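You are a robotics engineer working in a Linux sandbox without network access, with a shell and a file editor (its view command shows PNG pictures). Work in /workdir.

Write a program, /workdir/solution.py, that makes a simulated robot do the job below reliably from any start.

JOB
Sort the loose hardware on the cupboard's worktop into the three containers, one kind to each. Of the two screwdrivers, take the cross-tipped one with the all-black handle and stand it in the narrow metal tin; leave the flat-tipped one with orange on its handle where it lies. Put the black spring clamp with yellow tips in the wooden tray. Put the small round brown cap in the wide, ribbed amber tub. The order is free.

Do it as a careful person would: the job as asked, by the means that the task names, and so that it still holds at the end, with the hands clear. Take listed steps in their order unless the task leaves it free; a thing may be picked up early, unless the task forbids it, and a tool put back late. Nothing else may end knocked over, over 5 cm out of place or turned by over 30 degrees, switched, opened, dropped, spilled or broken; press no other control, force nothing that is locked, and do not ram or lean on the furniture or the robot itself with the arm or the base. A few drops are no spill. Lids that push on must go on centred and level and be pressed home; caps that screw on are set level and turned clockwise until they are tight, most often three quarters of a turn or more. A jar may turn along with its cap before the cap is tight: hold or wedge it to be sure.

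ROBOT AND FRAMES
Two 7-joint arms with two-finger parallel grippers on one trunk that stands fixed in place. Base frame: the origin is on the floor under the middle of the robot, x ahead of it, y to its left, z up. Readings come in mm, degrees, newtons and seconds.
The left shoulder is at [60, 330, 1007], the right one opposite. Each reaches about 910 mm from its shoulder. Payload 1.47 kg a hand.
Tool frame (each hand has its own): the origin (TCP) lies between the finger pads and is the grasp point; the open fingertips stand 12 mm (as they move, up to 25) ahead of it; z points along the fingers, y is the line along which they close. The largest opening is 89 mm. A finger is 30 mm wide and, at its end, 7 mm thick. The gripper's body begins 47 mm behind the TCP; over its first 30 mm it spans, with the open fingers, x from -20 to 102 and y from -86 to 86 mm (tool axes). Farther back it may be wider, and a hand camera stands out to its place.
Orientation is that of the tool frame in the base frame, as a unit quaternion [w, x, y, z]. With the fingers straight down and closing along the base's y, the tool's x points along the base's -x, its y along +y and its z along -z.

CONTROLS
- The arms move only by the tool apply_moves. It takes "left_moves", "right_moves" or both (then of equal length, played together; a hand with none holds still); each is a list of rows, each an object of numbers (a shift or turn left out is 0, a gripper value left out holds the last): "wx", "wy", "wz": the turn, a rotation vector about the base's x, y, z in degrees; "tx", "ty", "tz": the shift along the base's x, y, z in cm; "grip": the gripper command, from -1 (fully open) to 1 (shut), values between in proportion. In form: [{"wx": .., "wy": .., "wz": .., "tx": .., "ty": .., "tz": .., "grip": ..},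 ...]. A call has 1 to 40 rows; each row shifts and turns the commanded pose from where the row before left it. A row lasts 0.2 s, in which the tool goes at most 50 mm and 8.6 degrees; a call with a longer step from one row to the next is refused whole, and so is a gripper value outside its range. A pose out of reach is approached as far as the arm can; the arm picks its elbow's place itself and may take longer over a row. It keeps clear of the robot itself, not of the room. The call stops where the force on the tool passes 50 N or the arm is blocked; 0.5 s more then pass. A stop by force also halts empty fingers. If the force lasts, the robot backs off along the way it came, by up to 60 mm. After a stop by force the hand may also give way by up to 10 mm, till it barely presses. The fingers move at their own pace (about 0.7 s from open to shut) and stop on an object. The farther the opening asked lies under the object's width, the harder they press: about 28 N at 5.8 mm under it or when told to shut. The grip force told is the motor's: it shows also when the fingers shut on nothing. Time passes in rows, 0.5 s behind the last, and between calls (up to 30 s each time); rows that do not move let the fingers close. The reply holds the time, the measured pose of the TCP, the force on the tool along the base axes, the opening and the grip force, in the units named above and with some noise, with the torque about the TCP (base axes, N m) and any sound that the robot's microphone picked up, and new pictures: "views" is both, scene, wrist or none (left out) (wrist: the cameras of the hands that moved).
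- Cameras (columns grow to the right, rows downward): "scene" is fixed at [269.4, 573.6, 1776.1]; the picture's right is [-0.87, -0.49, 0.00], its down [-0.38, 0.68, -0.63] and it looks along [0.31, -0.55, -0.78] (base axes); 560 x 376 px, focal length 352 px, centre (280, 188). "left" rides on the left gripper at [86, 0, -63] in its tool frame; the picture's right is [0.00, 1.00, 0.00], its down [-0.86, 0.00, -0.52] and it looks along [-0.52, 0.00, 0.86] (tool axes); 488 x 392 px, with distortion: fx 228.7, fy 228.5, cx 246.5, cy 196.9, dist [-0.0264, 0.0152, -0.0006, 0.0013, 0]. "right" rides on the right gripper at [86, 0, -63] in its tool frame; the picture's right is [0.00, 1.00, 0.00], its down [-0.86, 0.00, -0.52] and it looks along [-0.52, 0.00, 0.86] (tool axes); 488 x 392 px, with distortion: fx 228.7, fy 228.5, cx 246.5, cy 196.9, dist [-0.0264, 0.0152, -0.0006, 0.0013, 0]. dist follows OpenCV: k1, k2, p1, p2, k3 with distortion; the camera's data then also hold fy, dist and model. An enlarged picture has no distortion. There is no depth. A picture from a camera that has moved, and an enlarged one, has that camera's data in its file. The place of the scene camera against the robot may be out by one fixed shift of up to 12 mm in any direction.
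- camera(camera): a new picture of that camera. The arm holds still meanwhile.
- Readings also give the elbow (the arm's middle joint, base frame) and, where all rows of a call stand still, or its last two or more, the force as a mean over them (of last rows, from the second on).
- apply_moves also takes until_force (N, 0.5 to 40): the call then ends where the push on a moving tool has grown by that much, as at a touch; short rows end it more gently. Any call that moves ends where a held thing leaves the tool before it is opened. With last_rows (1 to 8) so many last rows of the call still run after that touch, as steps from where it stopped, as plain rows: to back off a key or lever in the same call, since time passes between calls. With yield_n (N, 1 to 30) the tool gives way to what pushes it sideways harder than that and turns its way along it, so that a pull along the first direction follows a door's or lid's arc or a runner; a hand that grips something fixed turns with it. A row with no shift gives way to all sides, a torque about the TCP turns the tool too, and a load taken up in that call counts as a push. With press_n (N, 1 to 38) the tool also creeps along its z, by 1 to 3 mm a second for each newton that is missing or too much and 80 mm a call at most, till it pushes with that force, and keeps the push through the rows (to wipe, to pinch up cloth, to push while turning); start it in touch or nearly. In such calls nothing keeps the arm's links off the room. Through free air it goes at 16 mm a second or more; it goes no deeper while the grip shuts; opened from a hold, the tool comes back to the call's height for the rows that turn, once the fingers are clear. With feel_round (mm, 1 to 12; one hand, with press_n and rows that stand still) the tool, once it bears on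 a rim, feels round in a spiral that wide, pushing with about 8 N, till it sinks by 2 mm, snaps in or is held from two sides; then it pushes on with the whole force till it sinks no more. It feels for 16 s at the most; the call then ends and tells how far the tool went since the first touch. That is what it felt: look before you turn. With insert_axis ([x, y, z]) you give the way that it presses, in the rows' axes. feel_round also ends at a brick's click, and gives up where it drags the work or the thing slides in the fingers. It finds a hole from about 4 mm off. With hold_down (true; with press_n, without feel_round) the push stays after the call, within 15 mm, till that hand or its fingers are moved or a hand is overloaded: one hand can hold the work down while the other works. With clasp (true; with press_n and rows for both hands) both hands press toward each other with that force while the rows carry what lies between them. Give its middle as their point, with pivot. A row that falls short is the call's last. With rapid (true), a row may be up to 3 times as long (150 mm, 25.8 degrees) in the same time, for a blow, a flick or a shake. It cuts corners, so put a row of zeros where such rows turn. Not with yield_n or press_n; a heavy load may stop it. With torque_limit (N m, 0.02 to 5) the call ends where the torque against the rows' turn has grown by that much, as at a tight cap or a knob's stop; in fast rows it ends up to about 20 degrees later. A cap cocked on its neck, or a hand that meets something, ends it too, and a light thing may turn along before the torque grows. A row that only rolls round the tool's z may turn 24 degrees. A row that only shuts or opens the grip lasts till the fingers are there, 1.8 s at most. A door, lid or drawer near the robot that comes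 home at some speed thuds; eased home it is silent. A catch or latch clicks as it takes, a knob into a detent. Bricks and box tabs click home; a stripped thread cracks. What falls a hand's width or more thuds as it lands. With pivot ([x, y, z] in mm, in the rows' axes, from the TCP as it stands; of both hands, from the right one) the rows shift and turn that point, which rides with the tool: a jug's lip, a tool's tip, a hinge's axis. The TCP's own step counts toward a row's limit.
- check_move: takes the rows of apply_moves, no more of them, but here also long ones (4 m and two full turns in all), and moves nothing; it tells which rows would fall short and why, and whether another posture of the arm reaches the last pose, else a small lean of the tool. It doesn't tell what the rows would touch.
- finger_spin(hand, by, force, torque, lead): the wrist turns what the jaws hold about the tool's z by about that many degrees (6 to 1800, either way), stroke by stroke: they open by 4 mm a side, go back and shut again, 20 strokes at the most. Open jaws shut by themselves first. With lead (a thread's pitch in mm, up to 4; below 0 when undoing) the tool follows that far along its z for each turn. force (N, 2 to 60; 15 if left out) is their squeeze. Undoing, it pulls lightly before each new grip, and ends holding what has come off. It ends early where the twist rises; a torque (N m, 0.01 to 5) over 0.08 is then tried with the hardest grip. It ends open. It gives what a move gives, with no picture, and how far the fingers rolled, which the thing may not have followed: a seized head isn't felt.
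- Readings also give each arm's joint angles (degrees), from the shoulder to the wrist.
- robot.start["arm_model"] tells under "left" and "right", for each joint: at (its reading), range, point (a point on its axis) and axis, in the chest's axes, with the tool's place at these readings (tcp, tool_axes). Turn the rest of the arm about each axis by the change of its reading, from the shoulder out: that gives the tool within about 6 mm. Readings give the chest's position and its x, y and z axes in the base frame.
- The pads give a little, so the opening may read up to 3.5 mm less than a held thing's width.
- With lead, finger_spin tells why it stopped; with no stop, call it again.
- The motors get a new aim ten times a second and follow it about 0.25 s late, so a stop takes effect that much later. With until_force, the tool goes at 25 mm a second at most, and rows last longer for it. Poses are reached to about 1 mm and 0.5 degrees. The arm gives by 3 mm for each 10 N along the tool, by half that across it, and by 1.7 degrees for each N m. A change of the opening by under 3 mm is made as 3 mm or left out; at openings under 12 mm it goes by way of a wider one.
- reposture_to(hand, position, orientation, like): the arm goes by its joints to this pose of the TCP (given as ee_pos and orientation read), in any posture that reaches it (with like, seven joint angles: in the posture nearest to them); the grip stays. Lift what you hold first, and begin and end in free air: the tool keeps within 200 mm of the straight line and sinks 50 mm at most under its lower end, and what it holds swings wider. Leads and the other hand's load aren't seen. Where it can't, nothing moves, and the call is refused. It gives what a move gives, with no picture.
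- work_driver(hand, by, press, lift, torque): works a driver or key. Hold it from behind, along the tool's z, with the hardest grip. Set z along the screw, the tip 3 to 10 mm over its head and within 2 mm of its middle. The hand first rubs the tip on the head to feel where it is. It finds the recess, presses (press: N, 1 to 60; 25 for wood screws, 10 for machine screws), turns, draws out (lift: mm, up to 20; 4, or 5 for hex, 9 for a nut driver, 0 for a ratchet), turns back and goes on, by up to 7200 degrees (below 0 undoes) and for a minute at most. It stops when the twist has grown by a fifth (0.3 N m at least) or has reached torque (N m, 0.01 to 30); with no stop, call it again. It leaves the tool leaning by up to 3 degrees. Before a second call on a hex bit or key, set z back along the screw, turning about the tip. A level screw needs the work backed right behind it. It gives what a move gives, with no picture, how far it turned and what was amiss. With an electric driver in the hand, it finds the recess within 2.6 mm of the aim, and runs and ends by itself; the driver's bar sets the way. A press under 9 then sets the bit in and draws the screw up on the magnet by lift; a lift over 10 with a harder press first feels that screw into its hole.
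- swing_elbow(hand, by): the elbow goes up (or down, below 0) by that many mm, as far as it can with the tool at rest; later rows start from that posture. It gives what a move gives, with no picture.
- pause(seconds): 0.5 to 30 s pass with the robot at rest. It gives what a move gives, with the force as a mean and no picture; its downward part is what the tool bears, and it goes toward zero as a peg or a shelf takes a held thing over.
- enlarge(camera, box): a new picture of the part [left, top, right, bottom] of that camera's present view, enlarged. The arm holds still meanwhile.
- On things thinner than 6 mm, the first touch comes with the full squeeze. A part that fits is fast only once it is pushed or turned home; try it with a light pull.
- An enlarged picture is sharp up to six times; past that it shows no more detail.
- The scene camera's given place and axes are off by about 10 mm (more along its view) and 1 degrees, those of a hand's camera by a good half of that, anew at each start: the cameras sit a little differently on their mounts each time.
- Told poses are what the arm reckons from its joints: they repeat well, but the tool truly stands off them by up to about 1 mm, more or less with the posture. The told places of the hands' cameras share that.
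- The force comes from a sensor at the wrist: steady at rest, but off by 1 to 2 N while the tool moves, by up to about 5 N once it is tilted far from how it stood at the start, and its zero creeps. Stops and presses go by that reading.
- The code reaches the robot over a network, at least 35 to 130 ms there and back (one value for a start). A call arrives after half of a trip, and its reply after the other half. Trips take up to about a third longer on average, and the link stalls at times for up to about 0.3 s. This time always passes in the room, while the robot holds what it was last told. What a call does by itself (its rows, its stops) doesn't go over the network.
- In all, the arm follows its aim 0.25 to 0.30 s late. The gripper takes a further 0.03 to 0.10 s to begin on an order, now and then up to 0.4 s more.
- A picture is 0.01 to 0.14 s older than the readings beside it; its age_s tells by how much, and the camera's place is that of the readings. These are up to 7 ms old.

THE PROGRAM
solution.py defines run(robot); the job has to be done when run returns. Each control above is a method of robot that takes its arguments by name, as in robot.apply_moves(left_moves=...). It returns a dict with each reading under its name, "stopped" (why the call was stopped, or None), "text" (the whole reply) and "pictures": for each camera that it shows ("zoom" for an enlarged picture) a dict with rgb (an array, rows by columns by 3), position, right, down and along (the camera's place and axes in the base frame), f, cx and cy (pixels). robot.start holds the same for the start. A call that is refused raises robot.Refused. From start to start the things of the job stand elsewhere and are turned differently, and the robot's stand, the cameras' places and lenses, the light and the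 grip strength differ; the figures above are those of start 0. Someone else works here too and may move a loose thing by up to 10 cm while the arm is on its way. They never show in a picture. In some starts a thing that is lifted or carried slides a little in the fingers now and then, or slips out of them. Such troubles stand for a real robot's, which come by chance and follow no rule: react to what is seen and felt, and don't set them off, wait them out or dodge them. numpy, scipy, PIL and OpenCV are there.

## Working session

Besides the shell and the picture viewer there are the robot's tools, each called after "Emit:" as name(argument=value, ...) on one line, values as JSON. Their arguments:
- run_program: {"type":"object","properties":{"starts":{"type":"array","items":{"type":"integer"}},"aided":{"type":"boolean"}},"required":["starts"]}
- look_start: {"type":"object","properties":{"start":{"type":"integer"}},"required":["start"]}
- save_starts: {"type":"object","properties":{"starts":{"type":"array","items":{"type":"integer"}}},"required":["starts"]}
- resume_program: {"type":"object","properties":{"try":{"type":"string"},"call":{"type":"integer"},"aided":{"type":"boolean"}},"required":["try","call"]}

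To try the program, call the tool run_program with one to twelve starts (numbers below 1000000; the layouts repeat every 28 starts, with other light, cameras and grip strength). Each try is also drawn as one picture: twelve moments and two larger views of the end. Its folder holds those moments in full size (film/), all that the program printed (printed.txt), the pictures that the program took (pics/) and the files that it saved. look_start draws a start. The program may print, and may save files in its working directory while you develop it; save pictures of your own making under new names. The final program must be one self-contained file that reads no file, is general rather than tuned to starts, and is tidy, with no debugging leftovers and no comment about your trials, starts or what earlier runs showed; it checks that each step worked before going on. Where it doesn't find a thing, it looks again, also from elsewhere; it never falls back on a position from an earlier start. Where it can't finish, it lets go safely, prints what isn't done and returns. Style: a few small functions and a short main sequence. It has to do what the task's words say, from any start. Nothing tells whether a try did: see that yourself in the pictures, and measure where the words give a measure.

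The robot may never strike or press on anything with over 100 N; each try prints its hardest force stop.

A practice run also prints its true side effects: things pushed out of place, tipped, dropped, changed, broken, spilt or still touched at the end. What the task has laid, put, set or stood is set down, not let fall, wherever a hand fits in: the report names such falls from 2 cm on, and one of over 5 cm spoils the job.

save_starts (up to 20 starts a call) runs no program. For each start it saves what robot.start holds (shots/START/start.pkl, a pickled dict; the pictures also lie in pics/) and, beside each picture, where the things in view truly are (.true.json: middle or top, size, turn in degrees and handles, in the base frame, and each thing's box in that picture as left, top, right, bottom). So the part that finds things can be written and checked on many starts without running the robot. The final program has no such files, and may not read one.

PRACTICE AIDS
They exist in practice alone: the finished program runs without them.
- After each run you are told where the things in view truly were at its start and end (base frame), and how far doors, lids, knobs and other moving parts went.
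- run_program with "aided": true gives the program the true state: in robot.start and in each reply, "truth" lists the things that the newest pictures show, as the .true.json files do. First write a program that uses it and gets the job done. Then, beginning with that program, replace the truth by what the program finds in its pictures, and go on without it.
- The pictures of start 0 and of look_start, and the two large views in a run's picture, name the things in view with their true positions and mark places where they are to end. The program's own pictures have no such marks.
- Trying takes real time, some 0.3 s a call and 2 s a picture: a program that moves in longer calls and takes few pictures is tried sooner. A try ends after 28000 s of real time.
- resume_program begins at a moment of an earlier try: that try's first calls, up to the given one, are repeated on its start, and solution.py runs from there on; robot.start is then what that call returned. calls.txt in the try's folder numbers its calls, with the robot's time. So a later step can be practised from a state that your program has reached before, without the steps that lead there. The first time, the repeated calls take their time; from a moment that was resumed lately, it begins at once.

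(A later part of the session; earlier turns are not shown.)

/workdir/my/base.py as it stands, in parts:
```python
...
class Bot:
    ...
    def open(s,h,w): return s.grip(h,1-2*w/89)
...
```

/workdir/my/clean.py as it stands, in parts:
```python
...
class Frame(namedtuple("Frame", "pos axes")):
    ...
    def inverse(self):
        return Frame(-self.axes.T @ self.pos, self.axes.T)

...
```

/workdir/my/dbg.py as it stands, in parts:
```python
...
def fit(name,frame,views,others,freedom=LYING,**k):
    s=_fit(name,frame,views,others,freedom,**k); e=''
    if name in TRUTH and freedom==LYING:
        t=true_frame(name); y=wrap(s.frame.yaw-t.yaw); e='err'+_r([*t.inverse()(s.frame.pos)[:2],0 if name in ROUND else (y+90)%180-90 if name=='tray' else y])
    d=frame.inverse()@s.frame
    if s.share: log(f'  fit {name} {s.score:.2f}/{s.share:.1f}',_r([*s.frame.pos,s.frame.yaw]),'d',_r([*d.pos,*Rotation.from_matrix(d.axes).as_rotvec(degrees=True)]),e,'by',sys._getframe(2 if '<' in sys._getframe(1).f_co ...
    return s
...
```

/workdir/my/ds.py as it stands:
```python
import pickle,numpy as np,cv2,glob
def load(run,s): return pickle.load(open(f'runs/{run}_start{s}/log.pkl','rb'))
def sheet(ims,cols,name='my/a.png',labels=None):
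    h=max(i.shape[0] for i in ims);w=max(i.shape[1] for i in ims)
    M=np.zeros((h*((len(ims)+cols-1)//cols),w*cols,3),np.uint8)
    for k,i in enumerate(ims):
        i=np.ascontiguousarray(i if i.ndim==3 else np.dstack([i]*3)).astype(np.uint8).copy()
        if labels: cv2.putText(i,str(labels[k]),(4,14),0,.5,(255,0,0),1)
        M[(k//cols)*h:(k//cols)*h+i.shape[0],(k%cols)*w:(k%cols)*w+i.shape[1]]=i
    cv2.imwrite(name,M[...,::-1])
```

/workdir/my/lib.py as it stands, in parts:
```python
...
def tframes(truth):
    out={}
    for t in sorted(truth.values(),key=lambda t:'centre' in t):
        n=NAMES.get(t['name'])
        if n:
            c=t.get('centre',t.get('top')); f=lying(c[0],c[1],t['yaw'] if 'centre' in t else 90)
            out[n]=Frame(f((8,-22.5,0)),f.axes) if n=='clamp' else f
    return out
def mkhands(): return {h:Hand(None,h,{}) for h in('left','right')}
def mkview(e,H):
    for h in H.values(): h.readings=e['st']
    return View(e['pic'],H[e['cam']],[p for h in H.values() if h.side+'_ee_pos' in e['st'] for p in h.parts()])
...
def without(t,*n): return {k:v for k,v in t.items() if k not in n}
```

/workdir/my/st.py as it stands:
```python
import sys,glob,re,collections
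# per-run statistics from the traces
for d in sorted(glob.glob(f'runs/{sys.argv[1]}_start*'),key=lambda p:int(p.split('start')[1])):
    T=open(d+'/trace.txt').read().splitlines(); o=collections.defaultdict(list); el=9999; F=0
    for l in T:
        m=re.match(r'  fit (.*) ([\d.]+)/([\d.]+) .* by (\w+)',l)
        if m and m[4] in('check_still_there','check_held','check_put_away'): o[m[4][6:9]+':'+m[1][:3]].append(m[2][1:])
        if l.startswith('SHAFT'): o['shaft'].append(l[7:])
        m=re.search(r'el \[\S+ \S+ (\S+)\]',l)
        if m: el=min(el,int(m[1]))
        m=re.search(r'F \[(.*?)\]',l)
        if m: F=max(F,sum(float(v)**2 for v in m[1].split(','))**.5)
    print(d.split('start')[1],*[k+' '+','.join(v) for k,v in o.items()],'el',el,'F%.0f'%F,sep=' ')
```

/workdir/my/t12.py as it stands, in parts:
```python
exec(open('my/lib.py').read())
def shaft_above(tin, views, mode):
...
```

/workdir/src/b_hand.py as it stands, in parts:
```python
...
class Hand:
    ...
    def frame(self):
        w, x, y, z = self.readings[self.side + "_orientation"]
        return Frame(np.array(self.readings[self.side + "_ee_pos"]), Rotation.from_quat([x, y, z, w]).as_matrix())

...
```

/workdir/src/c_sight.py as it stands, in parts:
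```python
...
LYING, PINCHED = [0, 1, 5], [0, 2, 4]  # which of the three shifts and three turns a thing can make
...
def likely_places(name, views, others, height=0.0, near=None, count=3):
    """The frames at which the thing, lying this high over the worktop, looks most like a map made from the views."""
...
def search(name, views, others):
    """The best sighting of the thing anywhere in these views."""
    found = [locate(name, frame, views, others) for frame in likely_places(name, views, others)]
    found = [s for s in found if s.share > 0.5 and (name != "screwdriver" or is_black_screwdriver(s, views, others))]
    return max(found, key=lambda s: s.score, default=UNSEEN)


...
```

Emit:
run_program(starts=[18,6,8,15,17,20,21,22], aided=true)

```text
start 18: the program ran to its end; ended at 510 s after 391 calls; force stops 0; side effects: none; picture: runs/011_start18/film.png
truly, at the start (base frame, mm): cross screwdriver middle [467.0, -149.0, 865.0], turned 95.0 degrees; swab tin top [590.0, -142.0, 853.0], turned 90.0 degrees; spring clamp middle [575.0, 233.0, 863.0], turned -167.0 degrees; wooden tray top [610.0, 38.0, 858.0], turned 88.0 degrees; lid middle [470.0, -292.0, 858.0], turned 90.0 degrees; wooden tray middle [610.0, 38.0, 875.0], turned 90.0 degrees; swab tin middle [590.0, -142.0, 900.0], turned 90.0 degrees; amber glue tub middle [630.0, -302.0, 907.0], turned 90.0 degrees
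truly, at the end (base frame, mm): cross screwdriver middle [515.0, -124.0, 890.0], turned 62.0 degrees; swab tin top [590.0, -142.0, 853.0], turned 90.0 degrees; spring clamp middle [590.0, 40.0, 871.0], turned 91.0 degrees; wooden tray top [610.0, 38.0, 858.0], turned 88.0 degrees; lid middle [653.0, -300.0, 870.0], turned 48.0 degrees; wax tub top [633.0, -302.0, 862.0], turned 90.0 degrees; teaspoon middle [500.0, -550.0, 857.0], turned 170.0 degrees; amber glue tub middle [633.0, -302.0, 907.0], turned 90.0 degrees
truly, parts that move: right glue cupboard door turns from 0 (shut) to 108 (open) degrees: 0 at the start, 0 to 0 on the way, 0 at the end
sb: the right hand did not arrive (stopped in row 10..slip
sb: there is no room to take the screwdriver
sb: there is no room to take the screwdriver
sb: there is no room to take the screwdriver
sb: the screwdriver or the tin was not found
sb: there is no room to take the screwdriver
sb: there is no room to take the screwdriver
sb: the screwdriver or the tin was not found
Not done: the screwdriver is not in the tin (the screwdriver or the tin was not found).

start 6: the program ran to its end; ended at 318 s after 234 calls; force stops 0; side effects: none; picture: runs/011_start6/film.png
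truly, at the start (base frame, mm): cross screwdriver middle [450.0, -180.0, 865.0], turned 95.0 degrees; swab tin top [654.0, -50.0, 853.0], turned 90.0 degrees; spring clamp middle [494.0, 262.0, 863.0], turned 148.0 degrees; wooden tray top [674.0, 130.0, 858.0], turned 88.0 degrees; lid middle [534.0, -200.0, 858.0], turned 90.0 degrees; swab tin middle [654.0, -50.0, 900.0], turned 90.0 degrees
truly, at the end (base frame, mm): cross screwdriver middle [647.0, -51.0, 955.0], turned -154.0 degrees; swab tin top [653.0, -50.0, 853.0], turned 90.0 degrees; spring clamp middle [640.0, 139.0, 871.0], turned 91.0 degrees; wooden tray top [674.0, 130.0, 858.0], turned 88.0 degrees; lid middle [749.0, -271.0, 870.0], turned 95.0 degrees; teaspoon middle [500.0, -550.0, 857.0], turned 170.0 degrees
truly, parts that move: left glue cupboard door turns from 0 (shut) to 108 (open) degrees: 0 at the start, 0 to 0 on the way, 0 at the end; right glue cupboard door turns from 0 (shut) to 108 (open) degrees: 0 at the start, 0 to 0 on the way, 0 at the end
sb: the right hand did not arrive (stopped in row 2 ..slip
sb: the screwdriver or the tin was not found

start 8: the program ran to its end; ended at 727 s after 559 calls; force stops 0; side effects: none; picture: runs/011_start8/film.png
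truly, at the start (base frame, mm): cross screwdriver middle [517.0, 77.0, 865.0], turned 79.0 degrees; swab tin top [640.0, 42.0, 853.0], turned 90.0 degrees; spring clamp middle [463.0, 283.0, 864.0], turned -89.0 degrees; wooden tray top [660.0, 222.0, 858.0], turned 88.0 degrees; lid middle [520.0, -108.0, 858.0], turned 90.0 degrees; wax tub top [787.0, -156.0, 862.0], turned -128.0 degrees; swab tin middle [640.0, 42.0, 900.0], turned 90.0 degrees
truly, at the end (base frame, mm): cross screwdriver middle [631.0, 47.0, 955.0], turned 150.0 degrees; swab tin top [640.0, 42.0, 853.0], turned 90.0 degrees; spring clamp middle [535.0, 298.0, 863.0], turned -92.0 degrees; wooden tray top [660.0, 222.0, 858.0], turned 88.0 degrees; lid middle [556.0, -78.0, 858.0], turned 108.0 degrees; wax tub top [787.0, -156.0, 862.0], turned -128.0 degrees; teaspoon middle [550.0, -550.0, 857.0], turned 170.0 degrees
truly, parts that move: left glue cupboard door turns from 0 (shut) to 108 (open) degrees: 0 at the start, 0 to 0 on the way, 0 at the end; right glue cupboard door turns from 0 (shut) to 108 (open) degrees: 0 at the start, 0 to 0 on the way, 0 at the end
sb: the left hand did not arrive (stopped in row 8 (..slip
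sb: the left hand did not arrive (stopped in row 2 (..slip
sb: the left hand did not arrive (stopped in row 1 (..slip
sb: the left hand did not arrive (stopped in row 1 (..slip
sb: the left hand did not arrive (stopped in row 2 (..slip
sb: the tub is not in reach
sb: the tub is not in reach
sb: the tub is not in reach
sb: the tub is not in reach
sb: the right hand did not arrive (stopped in row 12..slip
sb: there is no room to take the clamp
sb: the left arm has no free way
sb: the left arm has no free way
sb: the left arm has no free way
sb: the tub is not in reach
sb: the left arm has no free way
sb: the left arm has no free way
sb: the left arm has no free way
Not done: the clamp is not in the tray (the left arm has no free way).
Not done: the cap is not in the tub (the left arm has no free way).

start 15: the program ran to its end; ended at 212 s after 144 calls; force stops 0; side effects: none; picture: runs/011_start15/film.png
truly, at the start (base frame, mm): cross screwdriver middle [483.0, 24.0, 865.0], turned -72.0 degrees; swab tin top [640.0, 7.0, 853.0], turned 90.0 degrees; spring clamp middle [531.0, 385.0, 863.0], turned 4.0 degrees; wooden tray top [660.0, 187.0, 858.0], turned 88.0 degrees; lid middle [520.0, -143.0, 858.0], turned 90.0 degrees; wax tub top [743.0, -172.0, 862.0], turned -171.0 degrees; wooden tray middle [660.0, 187.0, 875.0], turned 90.0 degrees; swab tin middle [640.0, 7.0, 900.0], turned 90.0 degrees
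truly, at the end (base frame, mm): cross screwdriver middle [630.0, 11.0, 955.0], turned 151.0 degrees; swab tin top [639.0, 7.0, 853.0], turned 90.0 degrees; spring clamp middle [668.0, 189.0, 871.0], turned -90.0 degrees; wooden tray top [660.0, 187.0, 858.0], turned 88.0 degrees; lid middle [767.0, -165.0, 870.0], turned 88.0 degrees; wax tub top [744.0, -172.0, 862.0], turned -171.0 degrees; teaspoon middle [550.0, -550.0, 857.0], turned 170.0 degrees
truly, parts that move: right glue cupboard door turns from 0 (shut) to 108 (open) degrees: 0 at the start, 0 to 0 on the way, 0 at the end

start 17: the program ran to its end; ended at 607 s after 426 calls; force stops 0; side effects: none; picture: runs/011_start17/film.png
truly, at the start (base frame, mm): cross screwdriver middle [479.0, -4.0, 865.0], turned 77.0 degrees; swab tin top [640.0, -41.0, 853.0], turned 90.0 degrees; spring clamp middle [459.0, 199.0, 864.0], turned -78.0 degrees; wooden tray top [660.0, 139.0, 858.0], turned 88.0 degrees; lid middle [520.0, -191.0, 858.0], turned 90.0 degrees; wax tub top [740.0, -242.0, 862.0], turned -111.0 degrees; swab tin middle [640.0, -41.0, 900.0], turned 90.0 degrees
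truly, at the end (base frame, mm): cross screwdriver middle [634.0, -40.0, 955.0], turned -153.0 degrees; swab tin top [640.0, -40.0, 853.0], turned 91.0 degrees; spring clamp middle [670.0, 142.0, 871.0], turned -90.0 degrees; wooden tray top [660.0, 139.0, 858.0], turned 88.0 degrees; lid middle [760.0, -237.0, 870.0], turned 33.0 degrees; wax tub top [742.0, -242.0, 862.0], turned -111.0 degrees; teaspoon middle [550.0, -500.0, 857.0], turned 170.0 degrees
truly, parts that move: left glue cupboard door turns from 0 (shut) to 108 (open) degrees: 0 at the start, 0 to 0 on the way, 0 at the end; right glue cupboard door turns from 0 (shut) to 108 (open) degrees: 0 at the start, 0 to 0 on the way, 0 at the end
sb: the right hand did not arrive (stopped in row 7 ..slip
sb: the right hand did not arrive (stopped in row 6 ..slip
sb: the cap or the tub was not found
sb: the screwdriver is no longer where it lay
sb: the cap or the tub was not found
sb: the cap or the tub was not found
sb: the cap or the tub was not found
sb: the cap or the tub was not found
Not done: the cap is not in the tub (the cap or the tub was not found).

start 20: the program ran to its end; ended at 201 s after 142 calls; force stops 0; side effects: none; picture: runs/011_start20/film.png
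truly, at the start (base frame, mm): cross screwdriver middle [515.0, 0.0, 865.0], turned 84.0 degrees; swab tin top [640.0, -65.0, 853.0], turned 90.0 degrees; spring clamp middle [474.0, 248.0, 863.0], turned -46.0 degrees; wooden tray top [660.0, 115.0, 858.0], turned 88.0 degrees; lid middle [520.0, -215.0, 858.0], turned 90.0 degrees; wax tub top [799.0, -323.0, 862.0], turned -73.0 degrees; swab tin middle [640.0, -65.0, 900.0], turned 90.0 degrees
truly, at the end (base frame, mm): cross screwdriver middle [637.0, -66.0, 955.0], turned -150.0 degrees; swab tin top [639.0, -65.0, 853.0], turned 90.0 degrees; spring clamp middle [682.0, 114.0, 871.0], turned -90.0 degrees; wooden tray top [660.0, 115.0, 858.0], turned 88.0 degrees; lid middle [824.0, -323.0, 870.0], turned 90.0 degrees; wax tub top [800.0, -323.0, 862.0], turned -73.0 degrees
truly, parts that move: left glue cupboard door turns from 0 (shut) to 108 (open) degrees: 0 at the start, 0 to 0 on the way, 0 at the end; right glue cupboard door turns from 0 (shut) to 108 (open) degrees: 0 at the start, 0 to 0 on the way, 0 at the end

start 21: the program ran to its end; ended at 280 s after 193 calls; force stops 0; side effects: none; picture: runs/011_start21/film.png
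truly, at the start (base frame, mm): cross screwdriver middle [465.0, -70.0, 865.0], turned -75.0 degrees; swab tin top [693.0, 0.0, 853.0], turned 90.0 degrees; spring clamp middle [626.0, 328.0, 863.0], turned 175.0 degrees; wooden tray top [713.0, 180.0, 858.0], turned 88.0 degrees; lid middle [573.0, -150.0, 858.0], turned 90.0 degrees; wax tub top [759.0, -239.0, 862.0], turned -75.0 degrees
truly, at the end (base frame, mm): cross screwdriver middle [688.0, -1.0, 955.0], turned -142.0 degrees; swab tin top [693.0, 0.0, 853.0], turned 90.0 degrees; spring clamp middle [679.0, 182.0, 871.0], turned 90.0 degrees; wooden tray top [713.0, 180.0, 858.0], turned 88.0 degrees; lid middle [782.0, -235.0, 870.0], turned 98.0 degrees; wax tub top [760.0, -239.0, 862.0], turned -75.0 degrees; teaspoon middle [550.0, -500.0, 857.0], turned 170.0 degrees
truly, parts that move: right glue cupboard door turns from 0 (shut) to 108 (open) degrees: 0 at the start, 0 to 0 on the way, 0 at the end
sb: the right hand did not arrive (stopped in row 2 ..slip

start 22: the program ran to its end; ended at 590 s after 417 calls; force stops 0; side effects: none; picture: runs/011_start22/film.png
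truly, at the start (base frame, mm): cross screwdriver middle [508.0, -95.0, 865.0], turned -102.0 degrees; swab tin top [690.0, -93.0, 853.0], turned 90.0 degrees; spring clamp middle [530.0, 171.0, 863.0], turned -39.0 degrees; wooden tray top [710.0, 87.0, 858.0], turned 88.0 degrees; lid middle [570.0, -243.0, 858.0], turned 90.0 degrees
truly, at the end (base frame, mm): cross screwdriver middle [692.0, -91.0, 955.0], turned -160.0 degrees; swab tin top [690.0, -92.0, 853.0], turned 90.0 degrees; spring clamp middle [678.0, 87.0, 871.0], turned 101.0 degrees; wooden tray top [710.0, 87.0, 858.0], turned 88.0 degrees; lid middle [769.0, -296.0, 870.0], turned 93.0 degrees
truly, parts that move: left glue cupboard door turns from 0 (shut) to 108 (open) degrees: 0 at the start, 0 to 0 on the way, 0 at the end; right glue cupboard door turns from 0 (shut) to 108 (open) degrees: 0 at the start, 0 to 0 on the way, 0 at the end
sb: the tray is not in reach
sb: the tray is not in reach
sb: the tray is not in reach
sb: the tray is not in reach
sb: the tray is not in reach
```

```bash
cd /workdir && python my/st.py 011 | cut -c1-330; echo; awk '/PLAN clamp/{f=1} f' runs/011_start22/trace.txt | grep -v "g=-1.00" | grep -v swing| cut -c1-165 | sed 's/ j \[.*\] el \[[^]]*\]//' | head -26
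```

```text
6 sti:cla .86,.70 hel:cla .54,.57,.58 put:cla .87 sti:cap .86,.89 put:cap .55 sti:scr .74,.59,.74,.57 shaft .18,.17,.84 hel:han .91 el 1112 F1
8 sti:cla .82,.82,.87,.81,.85,.78,.87,.79 hel:cla .70,.05 put:cla .14,.12,.18,.20,.16,.12,.14,.13 sti:cap .89,.91,.89,.91,.87,.91,.88,.89,.89,.89 put:cap .30,.24,.29,.31,.19,.28,.29,.33,.17,.30,.23,.24,.27,.23,.30,.28,.19,.30 sti:scr .79,.60 hel:han .76 shaft .82 el 1100 F4
15 sti:cla .84,.80 hel:cla .70,.74 put:cla .87 sti:cap .87,.92 put:cap .63 sti:scr .83,.69 hel:han .80 shaft .82 el 1104 F2
17 sti:cla .83,.81 hel:cla .75,.75 put:cla .88 sti:cap .86,.88,.81,.89,.82,.91 put:cap .31,.32,.25,.25,.31,.33,.31,.28,.30,.30,.29,.25,.33,.32,.34,.26,.22,.25,.30,.27,.29 sti:scr .77,.11,.75,.51 hel:han .74 shaft .82 el 1107 F2
18 sti:cla .87,.72 hel:cla .70,.70 put:cla .86 sti:cap .87,.81 put:cap .67 sti:scr .76,.55 shaft .17,.17,.17,.17,.17,.22,.17 el 1121 F3
20 sti:cla .85,.78 hel:cla .75,.77 put:cla .88 sti:cap .86,.88 put:cap .44,.22 sti:scr .74,.55 hel:han .61 shaft .83 el 1115 F2
21 sti:cla .86,.73 hel:cla .71,.70 put:cla .87 sti:cap .84,.90 put:cap .61,.32 sti:scr .81,.68,.80,.65 shaft .22,.84 hel:han .83 el 1116 F2
22 sti:cla .79,.75,.79,.76,.79,.76,.78,.76,.78,.76,.78,.76 hel:cla .64,.73,.67,.70,.69,.60,.67,.63,.66,.59,.65 put:cla .00,.00,.04,.00,.86 sti:cap .84,.88 put:cap .65,.26 sti:scr .78,.60 hel:han .71 shaft .83 el 1113 F3

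PLAN clamp left [521 148 876 -38 12] 58 84 -> [700 81 884 -90 12]
#38 t=55.2 l n=1 g=-0.89  [480 156 1091] w 84.0 0.1 F [0.6, -0.2, 0.1] 
#40 t=57.4 l n=8   [520 148 977] w 84.0 0.1 F [0.3, -0.2, 0.0] 
#41 pic 10 left
  fit clamp 0.79/1.0 [522 147 850 -39] d [3 0 0 0 0 0] err[1 -1 0] by check_still_there
#42 t=62.7 l n=23  uf [520 148 875] w 84.0 0.0 F [0.2, -0.2, 0.1] 
#43 pic 11 left
  fit clamp 0.75/1.0 [521 147 850 -39] d [2 0 0 0 0 -1] err[0 -2 0] by check_still_there
#44 t=64.5 l n=1 g=1.00  [520 148 876] w 60.0 28.2 F [0.0, -0.1, 0.0] 
#45 t=65.5 l n=2   [520 148 905] w 60.0 27.9 F [0.3, 0.1, -1.0] 
#46 pic 12 left
  fit clamp 0.64/0.7 [523 146 889 -38] d [4 0 9 0 -13 0]  by check_held
#48 t=70.7 l n=22   [698 96 942] w 60.0 27.8 F [-0.1, 0.1, -1.1] 
#50 t=74.9 r n=14   [583 -134 1082] w 88.9 0.1 F [-0.5, 0.3, 0.3] 
#51 pic 13 right
#52 pic 14 left
  fit clamp 0.73/0.7 [700 91 922 114] d [-5 0 -3 0 7 0]  by check_held
#53 pic 15 left
  fit tray 0.83/0.7 [710 86 850 -90] d [0 1 0 0 0 0] err[-1 0 0] by locate
SETBACK the tray is not in reach
#55 t=80.2 l n=22   [520 148 917] w 60.0 28.4 F [0.0, -0.1, -1.1] 
#56 t=83.1 l n=10  uf [521 149 876] w 60.0 27.6 F [0.2, 0.0, 0.5] row 10 (left hand): the force on the tool changed by as m
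#57 t=83.9 l n=1  uf [520 148 875] w 60.0 28.0 F [0.8, 0.1, 2.0] 
#58 t=84.9 l n=1 g=-0.89  [520 148 874] w 83.6 0.1 F [-0.1, 0.0, -0.1] 
#59 t=87.6 r n=10   [309 -370 1191] w 88.9 0.1 F [-0.1, 0.2, -0.1] 
#61 t=90.3 l n=6   [520 148 1100] w 83.6 0.1 F [0.4, 0.1, -0.1] 
```

```bash
cd /workdir && grep -E "PLAN|SETBACK|g=1.00|left the tool|check_held|check " runs/011_start8/trace.txt | grep -v "SETBACK the .* hand did" | sed 's/ j \[.*\] el \[[^]]*\]//' | cut -c1-150 | head -48
```

```text
PLAN clamp left [440 276 876 -88 12] 58 84 -> [649 216 884 270 12]
#44 t=65.1 l n=1 g=1.00  [440 276 877] w 60.0 20.0 F [0.1, 0.2, 0.3] 
  fit clamp 0.70/0.8 [439 274 876 -88] d [3 0 -5 0 -4 0]  by check_held
#48 t=68.4 l n=11   [571 238 956] w 0.0 17.1 F [0.0, 0.1, -0.1] row 8 (left hand): the held thing left the tool; the comman
PLAN clamp left [517 281 876 -86 12] 58 68 -> [648 216 884 270 12]
#95 t=131.1 l n=1 g=1.00  [517 282 878] w 60.4 20.9 F [-0.1, 0.2, 0.1] 
#96 t=132.5 l n=2   [518 282 908] w 22.8 3.4 F [-0.3, 0.2, -0.1] row 2 (left hand): the held thing left the tool; the comman
#98 t=133.2 l n=3   [517 282 918] w 0.0 17.0 F [-0.4, 0.4, -0.1] row 1 (left hand): the held thing left the tool; the comman
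PLAN clamp left [492 331 880 -68 12] 20 46 -> [633 270 888 270 12]
#148 t=204.5 l n=1 g=1.00  [491 332 881] w 16.0 20.9 F [-1.1, 1.5, 3.1] 
  fit clamp 0.05/0.4 [536 271 922 -80] d [17 0 42 0 4 0]  by check_held
#152 t=206.4 l n=8   [492 331 921] w 0.0 16.2 F [-0.1, 0.0, 0.2] row 1 (left hand): the held thing left the tool; the comman
PLAN clamp left [516 282 876 -90 12] 58 68 -> [648 216 884 270 12]
#199 t=270.2 l n=1 g=1.00  [516 283 876] w 60.4 20.8 F [0.0, -0.1, 0.4] 
#200 t=271.6 l n=2   [516 283 905] w 0.0 8.3 F [-0.6, 0.0, 0.1] row 2 (left hand): the held thing left the tool; the comman
PLAN cap right [517 -110 880 15 17] 38 64 -> [802 -152 892 13 17]
#217 t=295.8 r n=1 g=1.00  [517 -110 879] w 37.2 20.9 F [0.0, -0.9, -1.1] 
SETBACK the tub is not in reach
PLAN cap right [516 -111 880 15 17] 38 64 -> [801 -152 892 13 17]
#279 t=383.5 r n=1 g=1.00  [516 -110 879] w 37.2 20.8 F [0.1, -0.5, -1.3] 
SETBACK the tub is not in reach
PLAN cap right [516 -110 880 15 17] 38 64 -> [802 -151 892 14 17]
#339 t=466.1 r n=1 g=1.00  [516 -110 881] w 37.2 20.6 F [0.0, -1.1, 1.5] 
SETBACK the tub is not in reach
PLAN cap right [517 -110 880 15 17] 38 64 -> [801 -152 892 13 17]
#400 t=551.3 r n=1 g=1.00  [517 -110 880] w 37.2 21.0 F [0.1, -0.9, -1.1] 
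SETBACK the tub is not in reach
#409 t=563.0 r n=12   [518 -110 920] w 9.2 2.4 F [0.6, -0.8, -1.1] row 12 (right hand): the held thing left the tool; the comm
PLAN screwdriver left [522 103 879 78 -8] 6 32 -> [626 49 981 -26 82]
#428 t=589.1 l n=1 g=1.00  [522 104 880] w 6.0 21.0 F [-0.2, 0.2, 0.7] 
  fit handle 0.76/0.8 [655 35 1073 -4] d [-7 0 -3 0 1 0]  by check_held
#460 check left hand would fall short: row 6, 7 (row 6: joint 6 at its end (1 is at the shoulder); short by 51.0 mm and 0.0 degrees; another posture o
#461 check left hand would fall short: row 6, 7 (row 6: joint 6 at its end (1 is at the shoulder); short by 60.0 mm and 0.0 degrees; another posture o
#462 check left hand would fall short: row 2, 3, 4, 5, 6, 7 (row 2: joint 6, 7 at its end (1 is at the shoulder); short by 21.0 mm and 16.0 degrees; a
#463 check left hand would fall short: row 2, 3, 4, 5, 6, 7, 11, 12 (row 2: joint 6, 7 at its end (1 is at the shoulder); short by 19.0 mm and 15.0 de
#464 check left hand would fall short: row 2, 3, 4, 5, 6, 7 (row 2: joint 6, 7 at its end (1 is at the shoulder); short by 23.0 mm and 20.0 degrees; a
#465 check left hand would fall short: row 6, 7 (row 6: joint 6 at its end (1 is at the shoulder); short by 55.0 mm and 0.0 degrees; another posture o
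#466 check left hand would fall short: row 6, 7 (row 6: joint 6 at its end (1 is at the shoulder); short by 44.0 mm and 1.0 degrees; another posture o
#467 check left hand would fall short: row 7, 8, 9, 10, 11, 12 (row 7: joint 5, 6 at its end (1 is at the shoulder); short by 10.0 mm and 11.0 degrees
#468 check left hand would fall short: row 2, 3, 4, 5, 6, 7, 11, 12 (row 2: joint 6, 7 at its end (1 is at the shoulder); short by 20.0 mm and 16.0 de
#469 check left hand would fall short: row 6, 7 (row 6: joint 6 at its end (1 is at the shoulder); short by 45.0 mm and 0.0 degrees; another posture o
#470 check left hand would fall short: row 2, 3, 4, 5, 6, 7 (row 2: joint 6, 7 at its end (1 is at the shoulder); short by 22.0 mm and 18.0 degrees; a
#471 check left hand would fall short: row 2, 3, 4, 5, 6, 7, 11, 12 (row 2: joint 6, 7 at its end (1 is at the shoulder); short by 17.0 mm and 13.0 de
SETBACK there is no room to take the clamp
#484 check left hand would fall short: row 8, 9, 10, 11, 12, 13, 14, 15, 16, 17, 18 (row 8: joint 1, 5 at its end (1 is at the shoulder); short by 5.0
#485 check left hand would fall short: row 8, 9, 10, 11, 12, 13, 14, 15, 16, 17, 18 (row 8: joint 1, 5 at its end (1 is at the shoulder); short by 5.0
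#486 check left hand would fall short: row 8, 9, 10, 11, 12, 13, 14, 15, 16, 17, 18 (row 8: joint 1, 5 at its end (1 is at the shoulder); short by 5.0
SETBACK the left arm has no free way
```

```bash
cd /workdir && cat runs/008_start8/printed.txt | head -20; grep -E "^#(43[0-9]|44[0-9]|45[0-9]|47[2-9]|48[0-3]) " runs/011_start8/trace.txt | grep -v "pic\|g=-1.00" | cut -c1-125; grep "^#484\|^#460" runs/011_start8/trace.txt; sed -n '/^#484/,+12p' runs/011_start8/trace.txt | grep -v check | cut -c1-125
```

```text
setback cap the right hand did not arrive (stopped in row 1 (right hand): the held thing left the tool; the commanded pose is now the measured one)
moved at low {'screwdriver': array([-47.,  -3.,   0.])}
#431 t=595.5 l n=20   [625 49 1104] j [88 29 -77 130 -22 -48 42] el [117 179 1257] w 6.0 20.6 F [-2.6, 0.2, -0.5] 
#433 t=599.2 r n=11   [487 -163 1081] j [79 -63 -66 159 -3 -6 -54] el [58 -585 1160] w 64.0 0.1 F [1.6, -1.6, -2.5] 
#438 t=601.8 l n=3   [623 51 1110] j [89 29 -78 130 -21 -49 41] el [115 179 1257] w 6.0 20.5 F [-2.4, 0.2, -0.7] 
#439 t=608.6 l n=31  uf [622 51 983] j [75 49 -62 131 -7 -66 44] el [167 113 1180] w 6.0 20.5 F [-2.1, 0.2, 0.9] row 31 (left
#440 t=609.6 l n=3  uf [622 52 983] j [75 49 -62 131 -7 -66 44] el [167 113 1181] w 6.0 20.1 F [-1.8, -0.1, 1.0] row 2 (left 
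#441 t=610.6 l n=1 g=0.69  [622 52 983] j [75 49 -62 131 -7 -66 44] el [167 113 1181] w 14.0 0.0 F [-2.4, 0.4, 0.5] 
#442 t=612.0 l n=1 g=-0.80  [622 52 983] j [75 49 -62 131 -7 -66 44] el [167 113 1181] w 80.0 0.0 F [-2.4, 0.5, 0.5] 
#443 t=614.4 l n=9   [547 90 983] j [83 43 -66 149 -7 -75 40] el [133 123 1208] w 80.0 0.0 F [-2.3, 0.3, 0.4] 
#444 t=615.6 l n=3   [547 89 1099] j [115 24 -101 148 -20 -54 34] el [62 211 1280] w 80.0 0.0 F [-2.6, 0.5, 0.3] 
#445 t=618.8 r n=9   [309 -370 1192] j [3 -65 -7 136 -6 78 -2] el [-182 -350 1179] w 88.8 0.1 F [0.1, -1.5, -2.4] 
#446 swing r [-14 -64 -1 135 6 78 -14] [-173 -274 1184] 
#448 t=622.9 l n=8   [469 52 1092] j [97 49 -108 90 -123 -74 161] el [85 116 1212] w 80.0 0.3 F [-1.1, 0.4, 0.9] 
#452 t=625.3 l n=3   [508 52 1092] j [86 49 -102 82 -120 -75 161] el [127 120 1207] w 88.8 0.0 F [-1.3, 0.0, 0.7] 
#455 t=628.0 l n=10   [560 294 1091] j [64 38 -99 91 -124 -70 141] el [182 198 1244] w 88.8 0.0 F [-1.3, 0.0, 0.8] 
#458 t=629.7 l n=5   [470 294 1092] j [92 38 -124 112 -128 -68 135] el [98 169 1255] w 88.8 0.2 F [-0.9, 0.1, 0.9] 
#473 t=635.2 l n=7   [617 228 1092] j [52 46 -89 70 -118 -76 152] el [233 197 1209] w 88.8 0.1 F [-1.1, -0.2, 0.9] 
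#476 t=637.6 l n=6   [578 261 1192] j [43 41 -93 52 -120 -90 161] el [236 238 1229] w 88.8 0.1 F [-1.0, 0.2, 0.8] 
#479 t=640.0 l n=8   [378 310 1191] j [101 40 -145 106 -136 -85 138] el [60 170 1258] w 88.8 0.1 F [-1.3, 0.5, 0.8] 
#482 t=643.5 l n=10   [536 298 1103] j [141 -32 -130 64 -176 -81 114] el [229 414 1237] w 88.8 0.1 F [-0.8, 0.5, 0.4] 
#460 check left hand would fall short: row 6, 7 (row 6: joint 6 at its end (1 is at the shoulder); short by 51.0 mm and 0.0 degrees; another posture of the arm reaches the
#484 check left hand would fall short: row 8, 9, 10, 11, 12, 13, 14, 15, 16, 17, 18 (row 8: joint 1, 5 at its end (1 is at the shoulder); short by 5.0 mm and 4.0 degrees; 
SETBACK the left arm has no free way
SETBACK the left arm has no free way
SETBACK the left arm has no free way
#493 t=647.3 l n=9   [309 371 1192] j [108 39 -162 112 -144 -86 128] el [30 186 1266] w 88.8 0.1 F [-0.9, 0.5, 0.7] 
```

View /workdir/runs/011_start8/film.png

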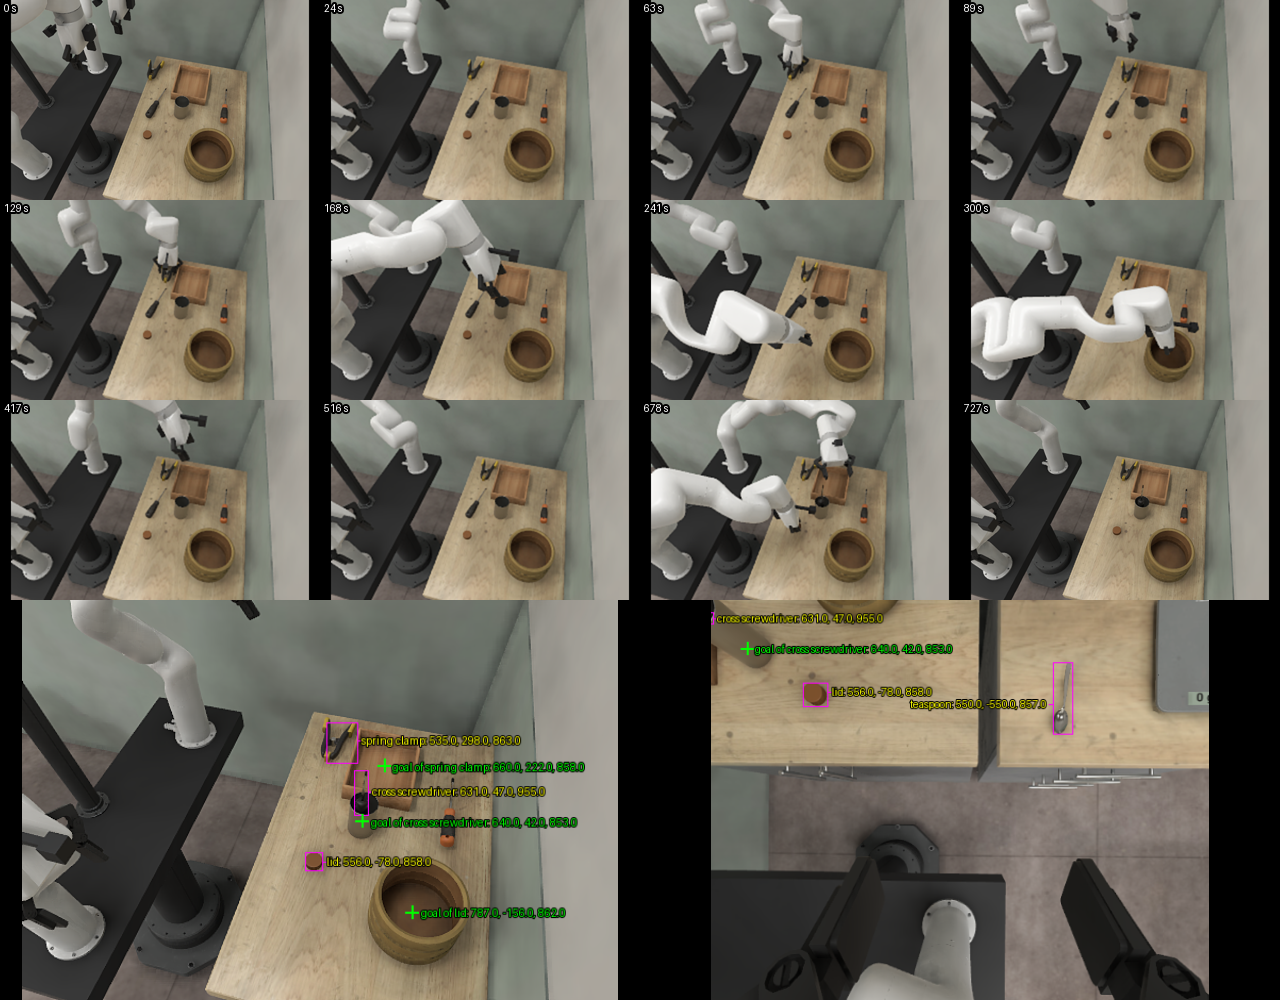

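```bash
cd /workdir && cat > my/pick.py <<'E'
import sys,re;sys.path.insert(0,'my')
from ds import *
def pics_before(run,s,pat):
    out=[];last=None
    for l in open(f'runs/{run}_start{s}/trace.txt'):
        m=re.match(r'#\d+ pic (\d+)',l)
        if m: last=int(m[1])
        if re.search(pat,l) and last not in out: out.append(last)
    return out
E
python - <<'E'
exec(open('my/pick.py').read())
ims=[];lab=[]
for s,k in ((17,2),(20,0),(6,0),(8,0),(22,0),(21,0)):
    i=pics_before('011',s,'fit cap.*check_put_away')[k]; ims.append(load('011',s)[i]['pic']['rgb'][80:310,130:360]); lab.append(f'{s}:{i}')
i=pics_before('011',18,'no room')[0]; L=load('011',18)
for k in (i-1,i): ims.append(L[k]['pic']['rgb'][60:290,130:360]); lab.append(f'18:{k}')
print(L[i]['truth']['screwdriver'])
sheet([cv2.resize(i,None,fx=1.4,fy=1.4) for i in ims],4,labels=lab)
E
sed -n '1,/no room/p' runs/011_start18/trace.txt | grep "fit screw" | tail -9 | cut -c1-110;  sed -n '1,/was not found/p' runs/011_start6/trace.txt | grep -E "fit (screw|tin)|pic" | tail -14 | cut -c1-110
```

```text
{'name': 'cross screwdriver', 'centre': [515.0, -124.0, 890.0], 'size': [204.0, 34.0, 31.0], 'yaw': 62.0, 'tilt': 21, 'foot_top_z': [840.0, 939.0], 'handles': [[490.0, -171.0, 871.0]]}
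  fit screwdriver 0.55/0.9 [465 -140 850 95] d [3 3 0 0 0 0] err[9 2 0] by check_still_there
  fit screwdriver 0.00/0.7 [766 -396 850 178] d [5 0 0 0 0 2] err[-122 -350 116] by locate
  fit screwdriver 0.00/1.0 [861 -396 850 3] d [6 3 0 0 0 3] err[-77 -433 -59] by locate
  fit screwdriver 0.60/0.8 [513 -113 850 68] d [-1 3 0 0 0 4] err[8 7 6] by locate
  fit screwdriver 0.76/0.8 [517 -120 874 63] d [-5 -6 0 0 0 -4] err[4 0 1] by locate
  fit screwdriver 0.77/0.8 [517 -120 872 64] d [0 0 0 0 0 0] err[4 0 2] by locate
  fit screwdriver 0.44/0.8 [518 -113 850 64] d [7 2 0 0 0 0] err[11 3 2] by locate
  fit screwdriver 0.79/0.9 [519 -115 875 63] d [-1 -2 0 0 0 -1] err[10 1 1] by locate
  fit screwdriver 0.78/0.9 [520 -114 875 63] d [1 0 0 0 0 0] err[11 1 1] by locate
#129 pic 31 right
#132 pic 32 right
#137 pic 33 left
#140 pic 34 left
#143 pic 35 left
#146 pic 36 left
#151 pic 37 right
#154 pic 38 right
#157 pic 39 right
#160 pic 40 right
  fit tin 0.88/1.0 [655 -51 850 0] d [0 -1 0 0 0 0] err[-1 -1 0] by locate
  fit screwdriver 0.42/1.0 [567 -396 850 175] d [16 -2 0 0 0 -1] err[-225 -107 82] by locate
  fit screwdriver 0.42/1.0 [575 -396 850 175] d [52 0 0 0 0 -1] err[-225 -116 82] by locate
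  fit screwdriver 0.15/1.0 [646 -403 850 -1] d [-38 -1 0 0 0 -1] err[-236 -186 -94] by locate
```

View /workdir/my/a.png

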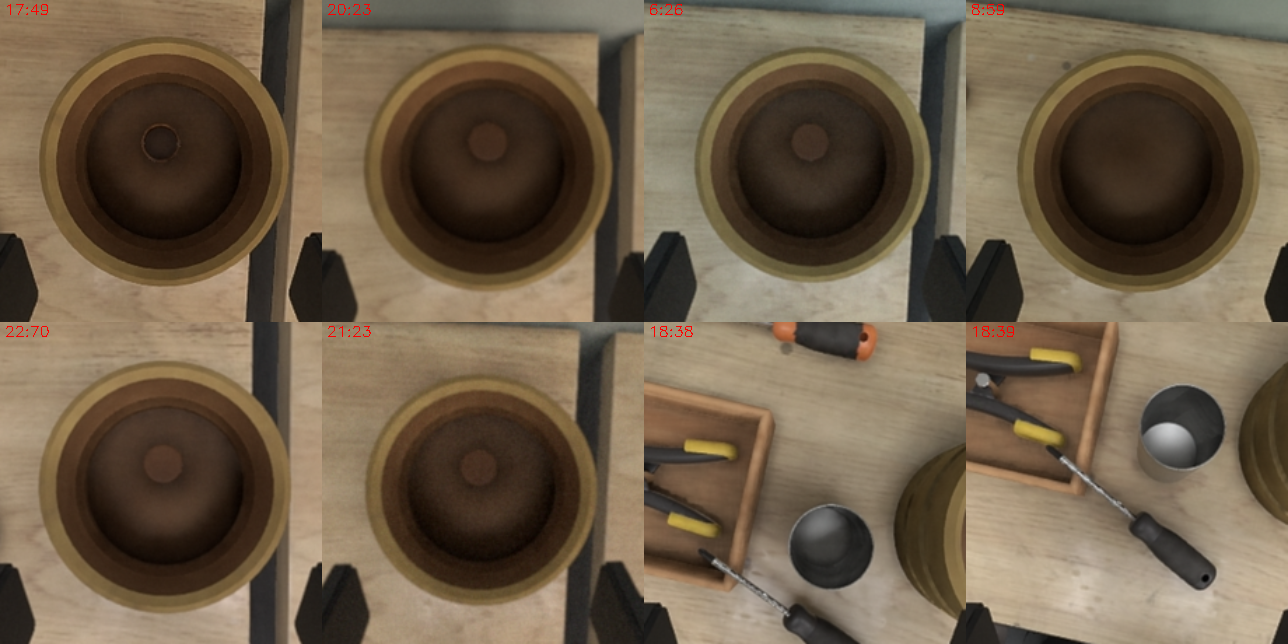

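```bash
cd /workdir && cat > my/t13.py <<'E'
exec(open('my/lib.py').read()); exec(open('my/pick.py').read())
def cal(L,H,upto):
    for e in L[:upto]:
        if 'cal' in e: H[e['cam']].mount_error=e['cal']
    for e in L[:8]: mkview(e,H)
for s in (6,15,17,18,20,21,22):
    L=load('011',s); H=mkhands(); a,b=pics_before('011',s,'fit clamp.*check_held')[:2]; cal(L,H,a)
    g=L[a-1]; h=g['cam']; mkview(g,H); held=H[h].frame.inverse()@tframes(g['truth'])['clamp']
    def rep(idx):
        V=[mkview(L[i],H) for i in idx]; f=H[h].frame@held; r=fit('clamp',f,V,{},PINCHED); d=f.inverse()@r.frame
        t=L[idx[-1]]['truth']['clamp']; c=r.frame((-8,22.5,13))-t['centre']
        return f"| {r.score:.2f} pitch {Rotation.from_matrix(d.axes).as_rotvec(degrees=True)[1]:.0f} e{c.round()} T{t.get('tilt',0)}"
    print(s,rep([a]),rep([b]),rep([b-1,b]),rep([b-1]))
L=load('011',6); H=mkhands(); cal(L,H,41); V=[mkview(e,H) for e in L[33:41]]; T=tframes(L[40]['truth']); print(L[40]['truth']['screwdriver'])
o=without(T,'screwdriver','cap')
for f in likely_places('screwdriver',V,o,count=12): print(f.pos[:2],round(f.yaw),end='; ')
E
python my/t13.py
```

```text
6 | 0.37 pitch 2 e[2. 1. 3.] T3 | 0.44 pitch 4 e[ 2. -2.  2.] T5 | 0.45 pitch 5 e[ 2. -1.  1.] T5 | 0.68 pitch -0 e[ 2.  4. -7.] T5
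15 | 0.58 pitch 4 e[-4. -0. -8.] T2 | 0.74 pitch -6 e[-0.  1.  2.] T5 | 0.71 pitch -3 e[-0.  1.  1.] T5 | 0.73 pitch -4 e[-0. -4. -2.] T5
17 | 0.77 pitch -2 e[ 1.  2. -3.] T6 | 0.75 pitch -6 e[1. 3. 1.] T5 | 0.73 pitch -4 e[ 1.  2. -2.] T5 | 0.69 pitch -5 e[ 1.  3. -3.] T5
18 | 0.68 pitch -0 e[-0. -2.  1.] T1 | 0.72 pitch -1 e[-2. -1.  1.] T2 | 0.68 pitch -1 e[-2. -0.  1.] T2 | 0.68 pitch -1 e[-2.  0.  4.] T2
20 | 0.77 pitch -2 e[ 2. -1. -1.] T3 | 0.75 pitch -0 e[-0.  0. -5.] T3 | 0.71 pitch -3 e[-0.  0. -3.] T3 | 0.66 pitch -4 e[-0. -1. -1.] T3
21 | 0.72 pitch -1 e[ 0. -1. -2.] T1 | 0.71 pitch -1 e[-1. -1. -1.] T1 | 0.68 pitch -1 e[-1. -0. -1.] T1 | 0.65 pitch -0 e[-0. -2.  2.] T1
22 | 0.58 pitch -13 e[1. 1. 9.] T2 | 0.67 pitch -10 e[-2. -2.  6.] T12 | 0.65 pitch -6 e[-2. -1.  7.] T12 | 0.59 pitch -5 e[-3.  0.  7.] T12
{'name': 'cross screwdriver', 'centre': [448.0, -177.0, 865.0], 'size': [204.0, 34.0, 31.0], 'yaw': 93.0, 'tilt': 0, 'foot_top_z': [850.0, 881.0], 'handles': [[452.0, -234.0, 865.0]]}
[ 582. -399.] 176; [ 627. -399.] 176; [ 684. -402.] 0; [ 447. -174.] 96; [ 456. -279.] -88; 
```

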